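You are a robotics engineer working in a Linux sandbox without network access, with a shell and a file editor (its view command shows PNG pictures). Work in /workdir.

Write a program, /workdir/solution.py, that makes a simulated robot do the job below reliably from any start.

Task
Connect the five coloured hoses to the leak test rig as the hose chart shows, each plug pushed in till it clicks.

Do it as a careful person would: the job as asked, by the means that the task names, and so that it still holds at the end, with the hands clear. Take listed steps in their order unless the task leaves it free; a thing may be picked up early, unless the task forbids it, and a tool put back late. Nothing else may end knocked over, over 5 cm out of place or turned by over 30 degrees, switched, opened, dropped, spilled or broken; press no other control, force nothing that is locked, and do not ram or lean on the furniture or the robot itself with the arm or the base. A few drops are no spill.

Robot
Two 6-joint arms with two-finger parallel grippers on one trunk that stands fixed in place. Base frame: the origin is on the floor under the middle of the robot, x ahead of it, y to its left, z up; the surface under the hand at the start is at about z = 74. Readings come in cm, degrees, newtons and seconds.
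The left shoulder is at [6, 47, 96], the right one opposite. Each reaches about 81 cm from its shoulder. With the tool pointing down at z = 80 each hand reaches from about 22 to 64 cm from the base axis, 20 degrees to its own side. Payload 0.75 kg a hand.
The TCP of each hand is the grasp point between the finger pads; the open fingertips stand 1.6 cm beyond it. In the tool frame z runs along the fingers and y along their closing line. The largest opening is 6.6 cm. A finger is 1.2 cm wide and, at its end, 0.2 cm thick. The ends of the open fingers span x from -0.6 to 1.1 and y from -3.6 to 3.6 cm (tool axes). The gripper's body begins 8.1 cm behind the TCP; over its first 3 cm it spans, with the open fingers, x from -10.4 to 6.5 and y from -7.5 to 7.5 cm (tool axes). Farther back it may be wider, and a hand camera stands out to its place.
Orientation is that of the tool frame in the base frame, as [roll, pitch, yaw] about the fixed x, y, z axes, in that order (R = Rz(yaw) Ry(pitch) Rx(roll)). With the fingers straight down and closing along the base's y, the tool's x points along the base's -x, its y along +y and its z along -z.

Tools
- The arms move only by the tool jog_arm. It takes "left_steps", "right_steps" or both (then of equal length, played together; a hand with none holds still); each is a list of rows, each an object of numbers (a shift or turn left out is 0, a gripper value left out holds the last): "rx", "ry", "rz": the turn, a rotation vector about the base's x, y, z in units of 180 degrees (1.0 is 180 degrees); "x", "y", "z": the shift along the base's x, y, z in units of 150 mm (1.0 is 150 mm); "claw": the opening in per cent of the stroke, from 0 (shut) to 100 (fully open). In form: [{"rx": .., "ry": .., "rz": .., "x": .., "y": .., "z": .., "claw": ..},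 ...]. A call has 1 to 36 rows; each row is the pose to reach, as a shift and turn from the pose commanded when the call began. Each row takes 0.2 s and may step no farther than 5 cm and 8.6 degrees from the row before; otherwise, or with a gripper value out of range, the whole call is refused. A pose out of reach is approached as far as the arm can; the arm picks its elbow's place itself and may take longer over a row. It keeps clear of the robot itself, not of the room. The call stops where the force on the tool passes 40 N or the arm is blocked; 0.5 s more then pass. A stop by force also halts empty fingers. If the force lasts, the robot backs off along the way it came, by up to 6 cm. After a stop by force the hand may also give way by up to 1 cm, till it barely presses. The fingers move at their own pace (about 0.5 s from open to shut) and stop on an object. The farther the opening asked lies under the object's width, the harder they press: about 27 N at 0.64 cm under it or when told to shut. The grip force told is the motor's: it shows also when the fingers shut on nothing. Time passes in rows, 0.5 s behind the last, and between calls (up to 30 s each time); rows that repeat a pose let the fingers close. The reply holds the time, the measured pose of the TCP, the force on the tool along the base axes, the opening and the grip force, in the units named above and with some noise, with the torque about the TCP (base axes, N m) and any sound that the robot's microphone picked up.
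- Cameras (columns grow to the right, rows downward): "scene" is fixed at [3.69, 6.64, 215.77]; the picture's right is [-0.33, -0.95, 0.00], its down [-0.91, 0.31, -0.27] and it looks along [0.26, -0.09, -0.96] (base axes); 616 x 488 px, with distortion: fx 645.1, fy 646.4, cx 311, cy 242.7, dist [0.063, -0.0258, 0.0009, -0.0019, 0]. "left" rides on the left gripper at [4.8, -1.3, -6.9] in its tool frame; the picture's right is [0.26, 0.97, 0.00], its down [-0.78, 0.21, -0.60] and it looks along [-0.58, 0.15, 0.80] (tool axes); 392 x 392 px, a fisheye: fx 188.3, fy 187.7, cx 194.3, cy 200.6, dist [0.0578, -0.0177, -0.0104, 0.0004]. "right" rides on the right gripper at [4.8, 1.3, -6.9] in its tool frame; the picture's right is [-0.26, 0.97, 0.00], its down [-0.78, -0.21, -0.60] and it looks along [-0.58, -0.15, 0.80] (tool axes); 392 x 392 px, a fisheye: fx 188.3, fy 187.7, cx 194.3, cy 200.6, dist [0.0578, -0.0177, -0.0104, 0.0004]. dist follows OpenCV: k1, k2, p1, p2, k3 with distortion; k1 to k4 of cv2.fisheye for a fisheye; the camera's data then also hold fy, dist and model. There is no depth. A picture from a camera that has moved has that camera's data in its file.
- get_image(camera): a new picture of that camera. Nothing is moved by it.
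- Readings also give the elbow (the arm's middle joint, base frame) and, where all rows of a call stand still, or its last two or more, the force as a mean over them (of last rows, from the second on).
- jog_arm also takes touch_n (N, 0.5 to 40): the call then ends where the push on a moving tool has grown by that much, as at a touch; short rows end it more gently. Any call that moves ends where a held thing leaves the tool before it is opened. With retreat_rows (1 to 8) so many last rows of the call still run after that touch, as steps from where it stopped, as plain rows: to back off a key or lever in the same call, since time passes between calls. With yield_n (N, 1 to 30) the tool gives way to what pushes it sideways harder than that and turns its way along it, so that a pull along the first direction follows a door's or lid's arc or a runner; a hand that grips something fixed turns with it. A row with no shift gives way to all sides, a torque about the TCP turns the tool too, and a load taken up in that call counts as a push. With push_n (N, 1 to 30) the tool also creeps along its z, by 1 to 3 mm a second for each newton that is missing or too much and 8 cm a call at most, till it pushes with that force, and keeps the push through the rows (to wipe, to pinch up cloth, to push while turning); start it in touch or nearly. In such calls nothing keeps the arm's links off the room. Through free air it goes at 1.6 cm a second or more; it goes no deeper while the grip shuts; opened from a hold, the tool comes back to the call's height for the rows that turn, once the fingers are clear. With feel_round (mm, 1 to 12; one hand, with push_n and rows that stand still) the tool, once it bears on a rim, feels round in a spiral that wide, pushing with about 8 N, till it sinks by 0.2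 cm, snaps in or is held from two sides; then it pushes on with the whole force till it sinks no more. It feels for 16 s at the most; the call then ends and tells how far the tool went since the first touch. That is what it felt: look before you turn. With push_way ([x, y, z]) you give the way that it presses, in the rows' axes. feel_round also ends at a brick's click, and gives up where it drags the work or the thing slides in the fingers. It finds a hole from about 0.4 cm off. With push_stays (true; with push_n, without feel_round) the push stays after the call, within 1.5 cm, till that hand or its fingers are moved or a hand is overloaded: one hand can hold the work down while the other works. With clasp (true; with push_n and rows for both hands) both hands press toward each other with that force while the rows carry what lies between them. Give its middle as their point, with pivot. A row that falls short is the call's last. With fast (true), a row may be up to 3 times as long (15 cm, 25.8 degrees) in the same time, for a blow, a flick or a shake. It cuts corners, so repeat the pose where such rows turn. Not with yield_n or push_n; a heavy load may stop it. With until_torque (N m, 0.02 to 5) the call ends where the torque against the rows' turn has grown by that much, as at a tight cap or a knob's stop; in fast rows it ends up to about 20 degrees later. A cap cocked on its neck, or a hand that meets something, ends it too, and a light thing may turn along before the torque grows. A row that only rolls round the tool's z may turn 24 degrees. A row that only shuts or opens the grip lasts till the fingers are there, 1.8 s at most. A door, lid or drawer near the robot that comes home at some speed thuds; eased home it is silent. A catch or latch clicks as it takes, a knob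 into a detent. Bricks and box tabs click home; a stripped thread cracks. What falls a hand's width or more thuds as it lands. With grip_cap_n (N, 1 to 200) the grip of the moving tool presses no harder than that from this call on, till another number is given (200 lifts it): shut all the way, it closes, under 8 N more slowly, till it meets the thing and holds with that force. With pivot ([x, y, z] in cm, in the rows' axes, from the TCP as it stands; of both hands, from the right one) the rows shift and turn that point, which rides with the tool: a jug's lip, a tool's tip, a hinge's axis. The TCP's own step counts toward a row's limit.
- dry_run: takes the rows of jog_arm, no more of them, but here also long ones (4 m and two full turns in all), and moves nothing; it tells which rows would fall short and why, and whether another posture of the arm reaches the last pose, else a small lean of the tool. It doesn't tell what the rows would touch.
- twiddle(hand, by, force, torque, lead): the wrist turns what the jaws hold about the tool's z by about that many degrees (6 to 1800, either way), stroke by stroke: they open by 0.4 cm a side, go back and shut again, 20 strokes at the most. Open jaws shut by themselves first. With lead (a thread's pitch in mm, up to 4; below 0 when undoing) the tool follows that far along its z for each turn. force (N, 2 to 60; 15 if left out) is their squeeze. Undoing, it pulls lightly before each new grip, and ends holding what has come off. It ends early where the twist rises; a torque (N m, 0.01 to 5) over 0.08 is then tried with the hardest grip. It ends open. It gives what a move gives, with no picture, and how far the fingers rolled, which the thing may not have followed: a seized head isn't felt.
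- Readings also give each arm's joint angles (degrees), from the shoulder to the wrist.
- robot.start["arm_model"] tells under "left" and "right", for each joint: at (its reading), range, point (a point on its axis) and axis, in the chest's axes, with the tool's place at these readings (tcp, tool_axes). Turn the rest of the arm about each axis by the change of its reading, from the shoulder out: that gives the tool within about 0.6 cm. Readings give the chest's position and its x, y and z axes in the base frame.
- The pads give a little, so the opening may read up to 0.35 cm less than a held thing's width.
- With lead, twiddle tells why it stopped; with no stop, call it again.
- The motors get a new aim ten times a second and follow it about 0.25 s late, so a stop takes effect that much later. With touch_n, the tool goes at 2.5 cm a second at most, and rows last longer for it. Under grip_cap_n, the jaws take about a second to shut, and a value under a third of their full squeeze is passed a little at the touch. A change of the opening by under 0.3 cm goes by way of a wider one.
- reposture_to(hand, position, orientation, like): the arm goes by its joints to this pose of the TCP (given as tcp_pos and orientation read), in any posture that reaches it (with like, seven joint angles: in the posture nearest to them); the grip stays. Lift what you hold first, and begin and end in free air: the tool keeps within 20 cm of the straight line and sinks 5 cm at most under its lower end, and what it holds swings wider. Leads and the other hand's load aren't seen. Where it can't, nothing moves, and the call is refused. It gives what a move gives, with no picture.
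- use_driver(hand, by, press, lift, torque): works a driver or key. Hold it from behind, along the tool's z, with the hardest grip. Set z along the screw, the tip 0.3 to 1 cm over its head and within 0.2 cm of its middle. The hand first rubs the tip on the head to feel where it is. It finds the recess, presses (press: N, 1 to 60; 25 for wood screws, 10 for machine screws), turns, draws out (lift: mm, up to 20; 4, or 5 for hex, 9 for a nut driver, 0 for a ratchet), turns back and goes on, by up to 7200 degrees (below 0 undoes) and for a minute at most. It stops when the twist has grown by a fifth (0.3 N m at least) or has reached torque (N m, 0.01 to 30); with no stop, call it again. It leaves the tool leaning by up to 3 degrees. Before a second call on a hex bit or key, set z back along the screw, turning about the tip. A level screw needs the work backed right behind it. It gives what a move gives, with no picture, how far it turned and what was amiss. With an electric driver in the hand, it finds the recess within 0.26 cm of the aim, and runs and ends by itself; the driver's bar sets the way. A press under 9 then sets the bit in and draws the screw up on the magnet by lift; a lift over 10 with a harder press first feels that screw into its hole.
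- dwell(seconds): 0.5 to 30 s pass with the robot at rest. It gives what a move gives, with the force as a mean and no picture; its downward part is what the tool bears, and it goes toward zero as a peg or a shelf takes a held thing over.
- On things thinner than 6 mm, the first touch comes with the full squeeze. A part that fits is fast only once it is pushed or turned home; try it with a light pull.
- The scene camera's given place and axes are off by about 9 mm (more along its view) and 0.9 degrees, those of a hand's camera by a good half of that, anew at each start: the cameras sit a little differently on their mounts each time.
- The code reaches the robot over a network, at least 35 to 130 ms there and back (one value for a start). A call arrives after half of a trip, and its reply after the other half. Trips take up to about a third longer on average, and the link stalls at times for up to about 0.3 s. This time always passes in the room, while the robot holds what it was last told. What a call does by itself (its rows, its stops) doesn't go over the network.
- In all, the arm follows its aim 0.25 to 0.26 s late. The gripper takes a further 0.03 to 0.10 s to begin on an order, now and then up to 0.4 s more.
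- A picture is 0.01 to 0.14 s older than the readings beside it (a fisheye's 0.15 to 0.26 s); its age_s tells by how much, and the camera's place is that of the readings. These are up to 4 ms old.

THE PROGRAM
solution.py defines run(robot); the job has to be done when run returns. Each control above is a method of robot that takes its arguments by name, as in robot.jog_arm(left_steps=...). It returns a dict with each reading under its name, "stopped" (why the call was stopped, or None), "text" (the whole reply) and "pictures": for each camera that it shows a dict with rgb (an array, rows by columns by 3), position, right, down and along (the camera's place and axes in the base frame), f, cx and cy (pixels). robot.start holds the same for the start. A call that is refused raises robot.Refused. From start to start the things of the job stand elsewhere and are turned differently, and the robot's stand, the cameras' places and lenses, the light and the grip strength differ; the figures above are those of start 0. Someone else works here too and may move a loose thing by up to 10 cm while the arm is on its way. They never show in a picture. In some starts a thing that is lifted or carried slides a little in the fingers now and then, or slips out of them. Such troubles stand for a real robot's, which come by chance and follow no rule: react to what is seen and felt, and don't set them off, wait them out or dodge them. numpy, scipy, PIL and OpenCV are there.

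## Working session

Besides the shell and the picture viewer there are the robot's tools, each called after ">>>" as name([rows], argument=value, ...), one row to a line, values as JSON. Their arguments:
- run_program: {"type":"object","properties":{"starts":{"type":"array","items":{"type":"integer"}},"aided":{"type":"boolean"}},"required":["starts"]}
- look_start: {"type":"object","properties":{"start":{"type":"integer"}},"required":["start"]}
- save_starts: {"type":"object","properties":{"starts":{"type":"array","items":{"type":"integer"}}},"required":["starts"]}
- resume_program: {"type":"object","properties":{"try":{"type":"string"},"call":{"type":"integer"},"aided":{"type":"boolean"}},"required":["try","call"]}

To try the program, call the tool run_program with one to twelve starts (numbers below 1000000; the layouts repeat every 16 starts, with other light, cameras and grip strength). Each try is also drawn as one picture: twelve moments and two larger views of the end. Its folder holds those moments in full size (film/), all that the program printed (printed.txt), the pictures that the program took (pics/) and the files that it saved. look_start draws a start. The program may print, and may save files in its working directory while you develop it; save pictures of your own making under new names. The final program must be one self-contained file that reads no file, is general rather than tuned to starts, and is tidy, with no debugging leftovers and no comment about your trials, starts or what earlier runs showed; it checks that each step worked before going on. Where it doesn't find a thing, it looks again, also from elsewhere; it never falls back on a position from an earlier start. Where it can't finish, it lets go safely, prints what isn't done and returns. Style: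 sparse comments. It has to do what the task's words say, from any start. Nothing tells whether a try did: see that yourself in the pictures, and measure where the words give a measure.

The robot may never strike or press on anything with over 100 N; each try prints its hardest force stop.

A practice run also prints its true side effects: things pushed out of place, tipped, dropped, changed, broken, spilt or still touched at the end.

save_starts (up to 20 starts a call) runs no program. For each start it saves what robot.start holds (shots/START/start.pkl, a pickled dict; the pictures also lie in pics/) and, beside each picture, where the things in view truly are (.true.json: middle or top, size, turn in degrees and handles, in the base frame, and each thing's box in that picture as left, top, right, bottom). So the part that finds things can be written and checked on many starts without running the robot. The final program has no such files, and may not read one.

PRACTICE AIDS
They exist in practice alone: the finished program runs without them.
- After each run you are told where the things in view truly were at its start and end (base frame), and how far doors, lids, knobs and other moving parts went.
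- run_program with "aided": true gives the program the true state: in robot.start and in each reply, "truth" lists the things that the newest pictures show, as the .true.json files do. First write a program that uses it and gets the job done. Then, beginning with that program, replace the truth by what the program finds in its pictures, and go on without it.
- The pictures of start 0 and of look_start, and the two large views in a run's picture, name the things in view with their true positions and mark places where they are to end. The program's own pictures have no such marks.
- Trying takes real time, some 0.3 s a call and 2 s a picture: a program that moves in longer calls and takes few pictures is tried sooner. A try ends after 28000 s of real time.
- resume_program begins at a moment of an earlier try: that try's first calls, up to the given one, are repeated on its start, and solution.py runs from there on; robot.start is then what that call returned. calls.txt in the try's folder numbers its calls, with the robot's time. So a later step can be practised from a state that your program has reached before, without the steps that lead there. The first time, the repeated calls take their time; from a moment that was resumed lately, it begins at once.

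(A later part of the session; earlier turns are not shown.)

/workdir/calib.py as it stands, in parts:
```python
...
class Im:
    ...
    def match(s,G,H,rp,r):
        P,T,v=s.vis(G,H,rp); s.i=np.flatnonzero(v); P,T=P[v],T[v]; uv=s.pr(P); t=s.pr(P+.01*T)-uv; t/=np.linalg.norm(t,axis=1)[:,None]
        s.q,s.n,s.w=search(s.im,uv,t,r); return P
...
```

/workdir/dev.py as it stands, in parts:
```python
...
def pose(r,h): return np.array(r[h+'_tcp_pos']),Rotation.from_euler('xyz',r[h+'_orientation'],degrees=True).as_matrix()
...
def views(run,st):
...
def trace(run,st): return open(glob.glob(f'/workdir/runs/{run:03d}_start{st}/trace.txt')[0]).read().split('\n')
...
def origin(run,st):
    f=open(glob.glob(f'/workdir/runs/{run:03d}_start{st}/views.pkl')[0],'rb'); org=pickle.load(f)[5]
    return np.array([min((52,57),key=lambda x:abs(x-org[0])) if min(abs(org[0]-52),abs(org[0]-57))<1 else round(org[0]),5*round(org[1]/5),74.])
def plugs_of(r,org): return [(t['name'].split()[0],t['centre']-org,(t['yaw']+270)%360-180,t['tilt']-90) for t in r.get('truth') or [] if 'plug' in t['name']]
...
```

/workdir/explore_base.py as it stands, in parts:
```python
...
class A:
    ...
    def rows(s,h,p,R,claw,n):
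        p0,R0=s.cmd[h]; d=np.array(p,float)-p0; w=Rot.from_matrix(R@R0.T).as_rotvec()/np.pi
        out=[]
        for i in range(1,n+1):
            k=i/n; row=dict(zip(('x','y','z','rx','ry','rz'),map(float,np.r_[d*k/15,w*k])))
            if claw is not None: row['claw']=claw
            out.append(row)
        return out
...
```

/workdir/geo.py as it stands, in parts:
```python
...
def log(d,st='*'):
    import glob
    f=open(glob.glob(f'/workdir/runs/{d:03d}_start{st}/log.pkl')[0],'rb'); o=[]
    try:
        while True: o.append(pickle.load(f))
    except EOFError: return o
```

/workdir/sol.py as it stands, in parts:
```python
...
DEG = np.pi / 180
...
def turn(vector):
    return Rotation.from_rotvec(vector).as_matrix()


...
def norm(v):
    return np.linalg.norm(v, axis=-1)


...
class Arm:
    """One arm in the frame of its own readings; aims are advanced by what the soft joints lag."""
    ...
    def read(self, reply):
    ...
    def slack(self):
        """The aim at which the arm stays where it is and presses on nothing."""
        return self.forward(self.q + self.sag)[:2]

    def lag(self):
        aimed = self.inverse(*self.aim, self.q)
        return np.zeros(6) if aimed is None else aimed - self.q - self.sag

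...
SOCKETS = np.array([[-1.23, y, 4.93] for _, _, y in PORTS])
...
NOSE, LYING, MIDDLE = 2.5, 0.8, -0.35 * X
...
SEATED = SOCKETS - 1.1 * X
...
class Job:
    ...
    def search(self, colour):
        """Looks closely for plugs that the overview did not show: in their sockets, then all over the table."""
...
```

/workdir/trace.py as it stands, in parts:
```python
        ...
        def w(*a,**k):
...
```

View /workdir/v/a.png

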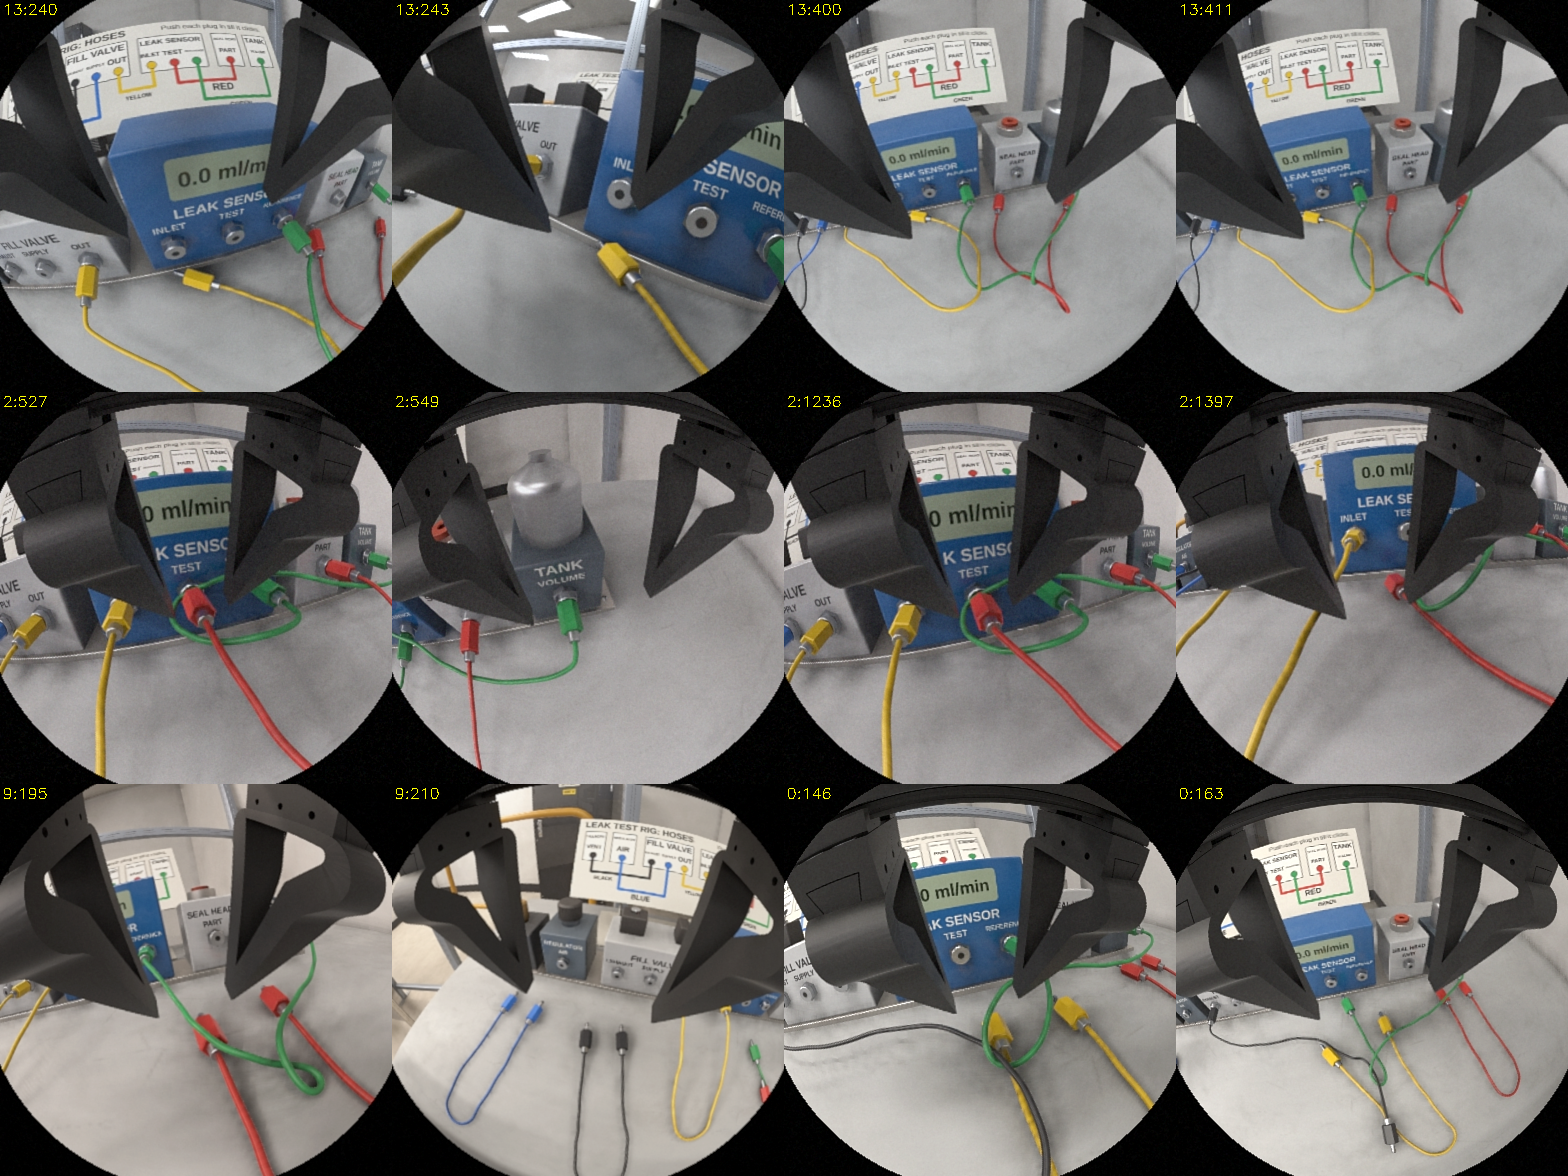

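```bash
cd /workdir
cat > pushes.py <<'E'
from dev import *
import re
run=int(sys.argv[1]); A=[]; verb=sys.argv[2]=='v'
for st in sys.argv[2+verb:]:
    L,V=views(run,st); org=origin(run,st); rows=[]; seat=[]
    for l in trace(run,st):
        m=re.match(r'\s*(\d+)\s+(.*)',l)
        if not m: continue
        n,t=int(m[1]),m[2]
        if t.startswith('> insert'): port=int(t[-2]); col=t.split(',')[1].strip(); k=0
        if t.startswith('> press_home'): port=None
        if t.startswith('< fit_held'): fh=t[11:]
        if t.startswith('> push'): n0=n; contact=np.array(re.search(r'\[(.*?)\]',t)[1].split(),float)
        if t.startswith('< push') and port is not None:
            v=V[max(x for x in V if x<n0)]; h=v.h; ok='True' in t; tr=lambda i:min(plugs_of(L[i][2],org),key=lambda q:norm(q[1]-SEATED[port]))
            a=tr(n0); e=tr(n-1); p0=pose(v.last,h)[0]; est=v.p+pose(L[n0][2],h)[0]-p0-contact
            if ok: seat.append(tr(n+2)[1]-SEATED[port])
            rows.append((n0,h[0],port,k,ok,a[1]-SOCKETS[port]+NOSE*X,a[2],a[3],est,e[1]-SOCKETS[port]+NOSE*X,n-1-n0,v.match,fh[-5:-1],v.op)); k+=1
    b=np.median(seat,0); print('start',st,'bias',b,'first try %d/%d'%(sum(r[4] for r in rows if r[3]==0),sum(r[3]==0 for r in rows)))
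    for r in rows:
        A.append(np.r_[r[4],r[5]-b,r[6],r[7],r[8],r[10]])
        if verb and not r[4] and r[3]<3: print(' ',*r[:4],(r[5]-b).round(1),'h%d p%d'%r[6:8],'est',r[8].round(1),'end',(r[9]-b).round(1),r[10],'m%.2f'%r[11],*r[12:])
A=np.array(A)
for ok in(1,0): B=A[A[:,0]==ok,1:]; print(ok,len(B),np.median(B,0),1.48*np.median(abs(B-np.median(B,0)),0))
E
python3 pushes.py 11 v 0 1 2 6 9 13
```

```text
start 0 bias [0.03 0.   0.07] first try 10/13
  221 r 5 0 [-0.6  0.1 -0.1] h-4 p-5 est [-0.4  0.1 -0.2] end [-0.   0.2 -0.2] 2 m0.77 3.02 1.5
  228 r 5 1 [-0.6 -0.1  0.2] h-5 p-5 est [-0.4 -0.   0.1] end [ 0.1  0.1 -0.1] 3 m0.76 3.34 1.5
  240 r 5 2 [-0.7 -0.1  0.5] h-4 p-5 est [-0.3 -0.1  0.1] end [1.  0.  0.3] 7 m0.76 3.42 1.5
  376 l 3 0 [-0.3 -0.1 -0.1] h1 p-1 est [-0.3 -0.  -0.1] end [-0.  -0.3 -0.2] 2 m0.65 4.60 1.69
  384 l 3 1 [-0.3 -0.1  0. ] h1 p0 est [-0.3 -0.   0. ] end [-0.  -0.4 -0.1] 2 m0.64 4.69 1.69
  392 l 3 2 [-0.1 -0.1  0.2] h1 p1 est [-0.3 -0.   0.1] end [-0.  -0.4  0. ] 2 m0.64 4.71 1.69
  529 l 0 0 [-0.  -0.1 -0.7] h-3 p-4 est [-0.6 -0.1 -0.2] end [-0.  -0.2 -1.1] 2 m0.74 2.94 1.48
  540 l 0 1 [ 0.1  0.  -0.2] h1 p2 est [-0.4 -0.1  0.1] end [ 0.8  0.  -0.4] 3 m0.73 2.85 1.48
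  551 l 0 2 [ 0.1  0.  -0.2] h1 p1 est [-0.4 -0.   0. ] end [ 0.8  0.  -0.4] 3 m0.71 2.71 1.48
start 1 bias [0.03 0.   0.07] first try 7/9
  100 l 3 0 [-0.3 -0.1 -0.1] h0 p-1 est [-0.4 -0.  -0. ] end [-0.  -0.4 -0.3] 2 m0.77 3.91 1.51
  108 l 3 1 [-0.3  0.   0. ] h0 p-1 est [-0.3  0.1  0. ] end [-0.  -0.3 -0.3] 2 m0.76 3.58 1.49
  119 l 3 2 [-0.2 -0.2  0.1] h0 p0 est [-0.3 -0.1 -0. ] end [-0.  -0.5  0. ] 2 m0.77 3.73 1.49
  206 r 2 0 [-0.9  0.1 -0.2] h0 p-1 est [-0.5  0.1 -0.3] end [-0.   0.2  0.1] 3 m0.75 3.28 1.69
start 2 bias [0.03 0.   0.07] first try 9/10
  469 l 3 0 [-0.3  0.  -0.1] h-3 p-2 est [-0.3  0.   0. ] end [-0.  -0.5 -0.3] 2 m0.64 2.79 1.6
  476 l 3 1 [-0.6 -0.1 -0.1] h-2 p-3 est [-0.4  0.  -0.1] end [-0.  -0.3 -0.1] 3 m0.64 3.61 1.52
  484 l 3 2 [-0.7  0.   0.2] h-1 p-2 est [-0.4  0.1 -0. ] end [-0.  -0.4  0. ] 3 m0.65 4.27 1.51
start 6 bias [-0.02  0.    0.07] first try 6/10
  39 r 7 0 [-0.3  0.   0. ] h1 p0 est [-0.3  0.  -0.1] end [ 0.   0.3 -0.1] 2 m0.75 3.73 1.48
  47 r 7 1 [-0.3  0.1  0.1] h1 p0 est [-0.4  0.1  0.1] end [0.  0.3 0. ] 2 m0.75 3.51 1.48
  55 r 7 2 [-0.2  0.1  0.3] h1 p0 est [-0.3  0.1  0.1] end [0.  0.3 0.1] 2 m0.75 3.64 1.48
  210 l 2 0 [-0.3  0.1 -0.2] h0 p0 est [-0.5  0.  -0.2] end [ 0.  -0.4 -0.2] 2 m0.79 4.90 1.69
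  326 r 5 0 [-0.5  0.1  0.1] h0 p0 est [-0.3  0.1  0. ] end [0.  0.5 0.1] 2 m0.77 4.00 1.69
  334 r 5 1 [-0.4  0.   0.2] h0 p0 est [-0.3 -0.   0.1] end [0.  0.3 0. ] 2 m0.78 4.04 1.69
  345 r 5 2 [-0.4 -0.1  0.2] h0 p0 est [-0.4 -0.1 -0.1] end [0.  0.2 0.1] 2 m0.77 4.13 1.69
  528 l 3 0 [-0.3 -0.1  0. ] h0 p-1 est [-0.4 -0.1 -0. ] end [ 0.1 -0.1 -0.1] 2 m0.68 4.26 1.67
  536 l 3 1 [-0.   0.   0.1] h1 p-1 est [-0.3  0.   0. ] end [ 0.1 -0.2 -0.1] 2 m0.68 4.69 1.67
start 9 bias [0.03 0.   0.07] first try 8/11
  138 r 5 0 [-0.3  0.   0. ] h-1 p-1 est [-0.4  0.  -0. ] end [-0.   0.3 -0.2] 2 m0.80 3.79 1.7
  264 r 8 0 [-0.3 -0.1 -0.1] h-3 p-4 est [-0.3 -0.1 -0. ] end [-0.   0.1 -0.1] 2 m0.76 2.85 1.7
  532 r 7 0 [-0.6  0.   0.1] h-1 p-7 est [-0.3  0.  -0. ] end [0.1 0.  0.1] 3 m0.68 2.15 1.7
start 13 bias [-0.97  0.    0.07] first try 8/10
  120 r 5 0 [ 0.7 -2.  -0.2] h-4 p-3 est [ 0.7 -1.9 -0.2] end [ 1.2 -3.  -1.3] 1 m0.72 3.33 1.5
  130 r 5 1 [ 0.7 -2.1 -0.3] h-1 p1 est [ 0.7 -2.1 -0.3] end [ 1.2 -3.1 -1. ] 1 m0.69 3.44 1.5
  140 r 5 2 [-0.3 -2.2 -1.1] h-1 p0 est [-0.4 -2.  -1.3] end [ 1.2 -3.2 -1.1] 3 m0.71 3.59 1.5
  603 r 8 0 [-0.   0.3  0.3] h0 p0 est [-0.1  0.2  0.2] end [-0.   0.5 -0.2] 2 m0.71 4.26 1.7
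  614 r 8 1 [-0.1  0.   0. ] h-1 p-1 est [-0.3  0.2 -0. ] end [1.2 0.  0. ] 6 m0.67 4.28 1.7
  627 r 8 2 [-0.2  0.   0.2] h-2 p-1 est [-0.3  0.  -0. ] end [1.2 0.  0.1] 7 m0.70 4.16 1.7
1 59 [-0.4   0.    0.    0.   -1.   -0.36  0.01 -0.02  4.  ] [0.15 0.15 0.15 1.48 1.48 0.05 0.05 0.05 0.  ]
0 50 [-0.28  0.   -0.05  0.   -0.5  -0.35 -0.02 -0.04  2.  ] [0.19 0.15 0.22 1.48 0.74 0.09 0.1  0.12 0.  ]
```

```bash
cd /workdir && cat > jl.py <<'E'
# jl.py RUN st:a-b : joint level log (commanded change, achieved change, lag)
from dev import *
run=int(sys.argv[1])
def joints(run,st):
    L=log(run,st); rb=types.SimpleNamespace(start=L[0][2]); A={h:Arm(rb,h) for h in('left','right')}; o={}
    for i,(n,kw,r) in enumerate(L):
        if n=='reposture_to': a=A[kw['hand']]; a.read(r); a.aim=np.array(kw['position']),Rotation.from_euler('xyz',kw['orientation'],degrees=True).as_matrix(); a.astray=False
        elif n=='jog_arm':
            h='left' if 'left_steps' in kw else 'right'; a=A[h]; w=kw[h+'_steps'][-1]; a.read(r)
            a.aim=a.aim[0]+15*np.array([w[k] for k in 'xyz']),turn(np.pi*np.array([w['r'+k] for k in 'xyz']))@a.aim[1]
            if r['stopped']: a.aim=a.slack(); a.astray=True
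        else: continue
        o[i]=types.SimpleNamespace(h=a.side,p=a.p,R=a.R,q=a.q/DEG,c=(a.q+a.sag+a.lag())/DEG,F=a.force,op=a.opening,bad=a.astray,rows=len(kw.get(a.side+'_steps',[])))
    return L,o
if __name__=='__main__':
  for a in sys.argv[2:]:
    st,ns=a.split(':'); lo,hi=map(int,ns.split('-')); L,J=joints(run,st); org=origin(run,st); last=None; print('start',st)
    for i,j in J.items():
        if lo<=i<=hi:
            t=min(plugs_of(L[i][2],org),key=lambda t:norm(t[1]+org-j.p)); print(i,j.p-org,t[1].round(1),'dq',(j.q-last.q).round(1),'lag',(j.c-j.q).round(1),j.F.round())
        last=j
E
python3 jl.py 11 0:371-378 6:321-328 13:613-620
```

```text
start 0
372 [-5.59  9.07  5.94] [-5.2  8.7  4.9] dq [-0.9  2.3 -5.   2.8  1.8 -4. ] lag [-0.1 -0.2 -1.7  0.1  0.6  0. ] [-10.  10.   2.]
375 [-4.24  9.17  5.96] [-3.9  8.8  5. ] dq [-1.1  1.4 -2.5  0.4 -0.2 -1.2] lag [ 0.1 -0.4 -1.7  0.2  1.4 -0. ] [ 1. -0.  2.]
376 [-4.39  9.31  5.91] [-4.   8.9  4.9] dq [ 0.   0.  -0.2  0.4  0.9  0. ] lag [ 0.5 -1.9 -1.2 -0.3  0.5  0.3] [ 4. -4. -5.]
377 [-4.07  9.04  5.9 ] [-3.7  8.7  4.9] dq [-0.   1.1 -2.2  0.3  1.2 -1.3] lag [-0.5 -0.4 -1.3 -0.2  0.1  0. ] [-14.  12.   4.]
378 [-4.04  9.    5.81] [-3.7  8.7  4.8] dq [-0.   0.2 -0.3  0.2  0.1 -0.7] lag [-2.2 -0.1 -2.6 -1.2  0.1  0. ] [-23.  16.   6.]
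start 6
322 [-5.21 -2.86  6.9 ] [-4.7 -3.8  5. ] dq [-0.5  1.8 -3.5  0.2  2.  -1.1] lag [-0.2 -1.  -0.2 -0.4 -0.6  0.3] [-10. -12.   2.]
323 [-4.95 -3.3   6.68] [-4.4 -4.2  4.8] dq [-0.4 -0.3  1.1 -0.5 -1.1  0.8] lag [-0.2 -2.6  0.1  0.1 -0.2  0.3] [12. 15. -4.]
324 [-4.76 -3.45  6.9 ] [-4.2 -4.3  5. ] dq [-0.2 -0.3  0.1  0.  -0.1 -0. ] lag [-0.2 -2.5 -0.1  0.1  0.3 -0.1] [10. 15. -5.]
325 [-4.88 -3.59  6.83] [-4.4 -4.5  5. ] dq [ 0.   0.  -0.1  0.3  0.7 -0.2] lag [-0.3 -2.6 -0.6 -0.1 -0.4  0. ] [ 0. -0. -6.]
326 [-4.73 -3.51  6.97] [-4.2 -4.4  5.1] dq [-0.  -0.  -0.  -0.4 -0.4 -0. ] lag [-0.3 -2.5 -0.5 -0.  -0.4  0.1] [ 4.  6. -5.]
327 [-4.25 -3.35  7.19] [-3.7 -4.2  5.3] dq [-0.3  0.7 -1.9  0.8  0.7 -0.7] lag [-0.5 -0.6 -1.   0.2 -0.1 -0.6] [-13. -13.   2.]
328 [-4.2  -3.11  6.94] [-3.7 -4.   5.1] dq [ 0.1  1.  -1.6  0.6  0.9 -1.6] lag [-2.4 -1.1 -1.  -1.2 -0.9  0.2] [-25. -18.   5.]
start 13
613 [ -5.38 -25.58   5.93] [ -5.  -24.6   5. ] dq [0.  0.1 0.2 0.1 0.4 0.4] lag [-0.2 -1.1  0.   0.2 -0.5 -0.7] [-3. -2.  3.]
614 [ -5.24 -25.41   5.93] [ -4.8 -24.5   5. ] dq [-0.   0.1 -0.2  0.5 -0.3 -1. ] lag [-0.2 -1.1 -0.5 -0.3 -0.5 -0.4] [-7. -3.  1.]
615 [ -4.76 -25.46   5.93] [ -4.4 -24.5   5. ] dq [-0.3  0.6 -1.2  0.6  0.6 -1.2] lag [-0.3 -0.7 -1.1 -0.2 -0.1 -0.3] [-12.  -5.   4.]
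616 [ -4.27 -25.43   5.92] [ -3.9 -24.5   5. ] dq [-0.2  0.7 -1.3  0.4  0.5 -0.9] lag [-0.8 -1.1 -1.3 -0.7 -0.9 -0.1] [-19.  -6.   4.]
617 [ -4.12 -25.42   5.89] [ -3.7 -24.5   5. ] dq [ 0.   0.2 -0.3 -0.4 -0.   0.2] lag [-1.5 -1.3 -2.1 -0.7 -1.4 -0.2] [-24.  -8.   4.]
618 [ -4.01 -25.41   5.87] [ -3.6 -24.5   5. ] dq [-0.   0.1 -0.2 -0.1 -0.   0. ] lag [-2.  -1.5 -2.5 -1.  -1.9 -0.8] [-28.  -8.   3.]
619 [ -3.96 -25.39   5.87] [ -3.6 -24.5   5. ] dq [-0.   0.1 -0.2  0.3  0.1 -0.4] lag [-2.4 -1.6 -3.  -1.7 -2.5 -0.5] [-33.  -7.   5.]
620 [ -3.84 -25.46   5.95] [ -3.5 -24.5   5. ] dq [-0.   0.  -0.2 -0.3  0.2  0. ] lag [ 0.  -1.3 -0.6 -0.  -0.   0. ] [-2. -1.  2.]
```

```bash
cd /workdir && ls && cat build.sh && wc -l src/*
```

```text
C.pkl
H.pkl
S.pkl
Vs.pkl
acts.py
ba.py
ba2.py
build.sh
cal0.pkl
cal1.pkl
cal2.pkl
calib.py
calls.py
det.py
dev.py
ed.py
exp1.py
explore_base.py
fing.pkl
fing.py
fing2.py
fr.pkl
front.npy
geo.py
jl.py
kin.py
mock.py
moves.py
offs.pkl
picks.py
pics
pushes.py
rec.py
rig_new.py
rig_t.txt
runs
sheet.py
shots
sol.py
solution.py
src
src_v1
start0
survey.py
t1.py
t10.py
t11.py
t12.py
t13.py
t14.py
t15.py
t16.py
t17.py
t18.py
t2.py
t20.py
t3.py
t4.py
t5.py
t6.py
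t7.py
t8.py
t9.py
trace.py
tune.log
tune.py
unseat.py
v
#!/bin/bash
cd /workdir
cat src/*.py > sol.py
cp sol.py solution.py
for f in "$@"; do cat $f >> solution.py; done
   70 src/0_head.py
  140 src/1_arm.py
  132 src/2_view.py
  131 src/3_rig.py
  234 src/4_plugs.py
  195 src/5_hand.py
  349 src/6_job.py
 1251 total
```

```bash
cd /workdir && cat src/0_head.py src/1_arm.py
```

```text
"""Connects five hoses to the leak test rig as its chart shows. Units: cm, N; angles in radians unless named."""
import itertools

import cv2
import numpy as np
from scipy.spatial import ConvexHull, KDTree
from scipy.spatial.transform import Rotation

X, Y, Z = np.eye(3)
DEG = np.pi / 180


class Failed(Exception):
    pass


def turn(vector):
    return Rotation.from_rotvec(vector).as_matrix()


def angle(matrix):
    return Rotation.from_matrix(matrix).as_rotvec()


def norm(v):
    return np.linalg.norm(v, axis=-1)


def unit(v):
    return v / (norm(v)[..., None] + 1e-12)


def dot(a, b):
    return (a * b).sum(-1)


def beyond(value, limit):
    return np.maximum(value - limit, 0)


def wrapped(degrees):
    return (degrees + 180) % 360 - 180


def about(axis, degrees):
    return turn(np.multiply.outer(np.radians(degrees), axis))


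def tool_axes(tilt, heading=0.0, roll=0.0):
    """Fingers down, leaned forward by tilt, rolled about the heading (degrees)."""
    return about(Z, heading) @ about(X, roll) @ about(Y, 180 - tilt)


def between(a, b, count):
    way = angle(b[1] @ a[1].T)
    return [(a[0] + k * (b[0] - a[0]), turn(k * way) @ a[1]) for k in np.linspace(0, 1, count + 1)[1:]]


def cheapest(costs, extra, most=60):
    """The least of costs[k] + extra(k) and its k; extra is worked out only where it can matter."""
    best = np.inf, None
    for k in np.argsort(costs)[:most]:
        if costs[k] + 0.2 >= best[0]:
            break
        total = costs[k] + extra(k)
        if total < best[0]:
            best = total, k
    return best


# ---------------------------------------------------------------- arm

JOINTS = [0, 1, 3, 4, 5, 6]
STROKE = 6.6
STICTION = np.array([0.3, 0.72, 0.33, 0.1, 0.1, 0.17]) * DEG
STIFFNESS = np.array([150, 350, 350, 55, 100, 20]) / DEG


class Arm:
    """One arm in the frame of its own readings; aims are advanced by what the soft joints lag."""

    def __init__(self, robot, side):
        self.robot, self.side = robot, side
        model, chest = robot.start["arm_model"][side], np.array(robot.start["chest position"])
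        self.zero = np.radians(model["at"])[JOINTS]
        self.limits = np.radians(model["range"])[JOINTS]
        self.points = np.array(model["point"])[JOINTS] + chest
        self.axes = np.array(model["axis"])[JOINTS]
        self.tool = np.array(model["tcp"]) + chest, turn(angle(np.array(model["tool_axes"]).T))
        self.wrist = (self.points[4] - self.tool[0]) @ self.tool[1]
        self.links = norm(self.points[[1, 4]] - self.points[2])
        self.sag = np.array([0, -1.25, -0.6, 0, 0, 0]) * DEG
        self.clicks, self.astray = 0, True
        self.read(robot.start)
        self.aim = self.p, self.R

    def read(self, reply):
        self.stopped = reply.get("stopped")
        self.clicks += "snap" in str(reply.get("heard"))
        self.p = np.array(reply[self.side + "_tcp_pos"])
        self.R = Rotation.from_euler("xyz", reply[self.side + "_orientation"], degrees=True).as_matrix()
        self.force = np.array(reply[self.side + "_force"])
        self.opening = reply[self.side + "_opening"]
        told = np.radians(reply[self.side + "_joint angles"])[JOINTS]
        solved = self.inverse(self.p, self.R, told)
        self.q = told if solved is None else solved

    def forward(self, q):
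        R, shift, axes, points = np.eye(3), np.zeros(3), [], []
        for axis, point, step in zip(self.axes, self.points, turn(self.axes * (q - self.zero)[:, None])):
            axes.append(R @ axis)
            points.append(R @ point + shift)
            shift = shift + R @ (point - step @ point)
            R = R @ step
        p, axes = R @ self.tool[0] + shift, np.array(axes)
        return p, R @ self.tool[1], np.r_[np.cross(axes, p - points).T, axes.T]

    def inverse(self, p, R, q):
        weight = np.array([1, 1, 1, 20, 20, 20])
        for _ in range(30):
            at, turned, jacobian = self.forward(q)
            error, jacobian = np.r_[p - at, angle(R @ turned.T)] * weight, jacobian * weight[:, None]
            if norm(error) < 1e-3:
                return q
            step = np.linalg.solve(jacobian.T @ jacobian + 0.01 * np.eye(6), jacobian.T @ error)
            q = q + step * min(1, 0.5 / abs(step).max())
        return None

    def reserve(self, p, R):
        """How much farther the wrist could be from the shoulder."""
        return sum(self.links) - norm(p + R @ self.wrist - self.points[1])

    def effort(self, p, R):
        """How awkward these poses are for the joints; infinite where the arm should not go."""
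        (upper, fore), way, fingers = self.links, p + R @ self.wrist - self.points[1], R[..., 2]
        length, out = norm(way)[..., None], unit(way)
        up = unit(Z - out * out[..., 2:])
        dip = np.arccos(np.clip((fore ** 2 + length ** 2 - upper ** 2) / (2 * fore * length), -1, 1))
        forearm, under = out * np.cos(dip) - up * np.sin(dip), -out * np.sin(dip) - up * np.cos(dip)
        hinge, reserve = unit(np.cross(forearm, fingers)), self.reserve(p, R)
        bend, swing, spin = (np.degrees(np.arccos(np.clip(dot(a, b), -1, 1))) for a, b in (
            (forearm, fingers), (hinge, np.cross(forearm, under)), (hinge, R[..., 1])))
        cost = beyond(4.5, reserve) ** 2 / 3 + beyond(22, bend) ** 2 / 30 + beyond(swing, 90) ** 2 / 300
        return np.where((reserve > 1) & (bend > 8) & (bend < 116) & (swing < 130) & (spin < 160), cost, np.inf)

    def reposture(self, p, R):
        euler = Rotation.from_matrix(R).as_euler("xyz", degrees=True)
        self.read(self.robot.reposture_to(hand=self.side, position=list(map(float, p)), orientation=euler.tolist(),
                                          like=np.insert(self.zero / DEG, 2, 0).tolist()))
        self.astray = bool(self.stopped)
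        self.aim = self.slack() if self.stopped else (np.array(p, float), R)

    def slack(self):
        """The aim at which the arm stays where it is and presses on nothing."""
        return self.forward(self.q + self.sag)[:2]

    def lag(self):
        aimed = self.inverse(*self.aim, self.q)
        return np.zeros(6) if aimed is None else aimed - self.q - self.sag

    def advance(self, p, R, wrench):
        q = self.inverse(p, R, self.q)
        if q is None or self.reserve(p, R) < 0.3:
            raise Failed(f"the {self.side} arm does not reach")
        share = np.clip((q - self.q) / (0.12 * DEG), -1, 1)
        q = q + self.sag + share * STICTION + (1 - abs(share)) * np.clip(self.lag(), -STICTION, STICTION)
        if wrench is not None:
            q = q + self.forward(self.q)[2].T @ wrench / STIFFNESS
        return self.forward(q)[:2]

    def move(self, poses, pace=3.5, opening=None, wrench=None):
        """Goes through the poses; a wrench is given where the tool is to end in touch, exerting it."""
        before = self.inverse(*poses[-2], self.q) if len(poses) > 1 else self.q
        path = [self.aim] + [(p + 0.8 * Z, R) for p, R in poses[:-1]] + [self.advance(*poses[-1], wrench)]
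        legs = [(a, b[0] - a[0], angle(b[1] @ a[1].T)) for a, b in zip(path, path[1:])]
        marks = np.cumsum([0] + [max(norm(d) / pace, norm(w) / (7.5 * DEG), 1e-3) for _, d, w in legs])
        steps = np.r_[0.5, np.ones(int(marks[-1])), 0.5] if marks[-1] > 0.4 else np.ones(1)
        stops = []
        for at in np.interp(np.cumsum(steps) / steps.sum() * marks[-1], marks, np.arange(len(marks))):
            leg = min(int(at), len(legs) - 1)
            (p, R), d, w = legs[leg]
            stops.append((p + (at - leg) * d, turn((at - leg) * w) @ R))
        for first in range(0, len(stops), 36):
            self.play(stops[first:first + 36], opening)
            if self.stopped:
                raise Failed(f"the {self.side} arm stopped: {self.stopped}")
        if wrench is None and before is not None:
            sense = np.sign(self.q - before) * (abs(self.q - before) > 0.15 * DEG)
            miss = np.clip(self.lag() - sense * STICTION, -DEG, DEG) * abs(sense)
            self.sag = np.clip(self.sag + 0.7 * miss, -4 * DEG, 4 * DEG)

    def play(self, stops, opening=None):
        rows = []
        for p, R in stops:
            values = np.r_[(p - self.aim[0]) / 15, angle(R @ self.aim[1].T) / np.pi]
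            rows.append(dict(zip(("x", "y", "z", "rx", "ry", "rz"), values.tolist())))
            if opening is not None:
                rows[-1]["claw"] = float(np.clip(100 * opening / STROKE, 0, 100))
        self.read(self.robot.jog_arm(**{self.side + "_steps": rows}))
        self.aim = stops[-1]
        if self.stopped or norm(self.aim[0] - self.p) > 12:
            self.aim, self.astray = self.slack(), True

    def grip(self, opening):
        self.play([self.aim], opening)

    def relax(self):
        self.play(between(self.aim, self.slack(), 3))
```

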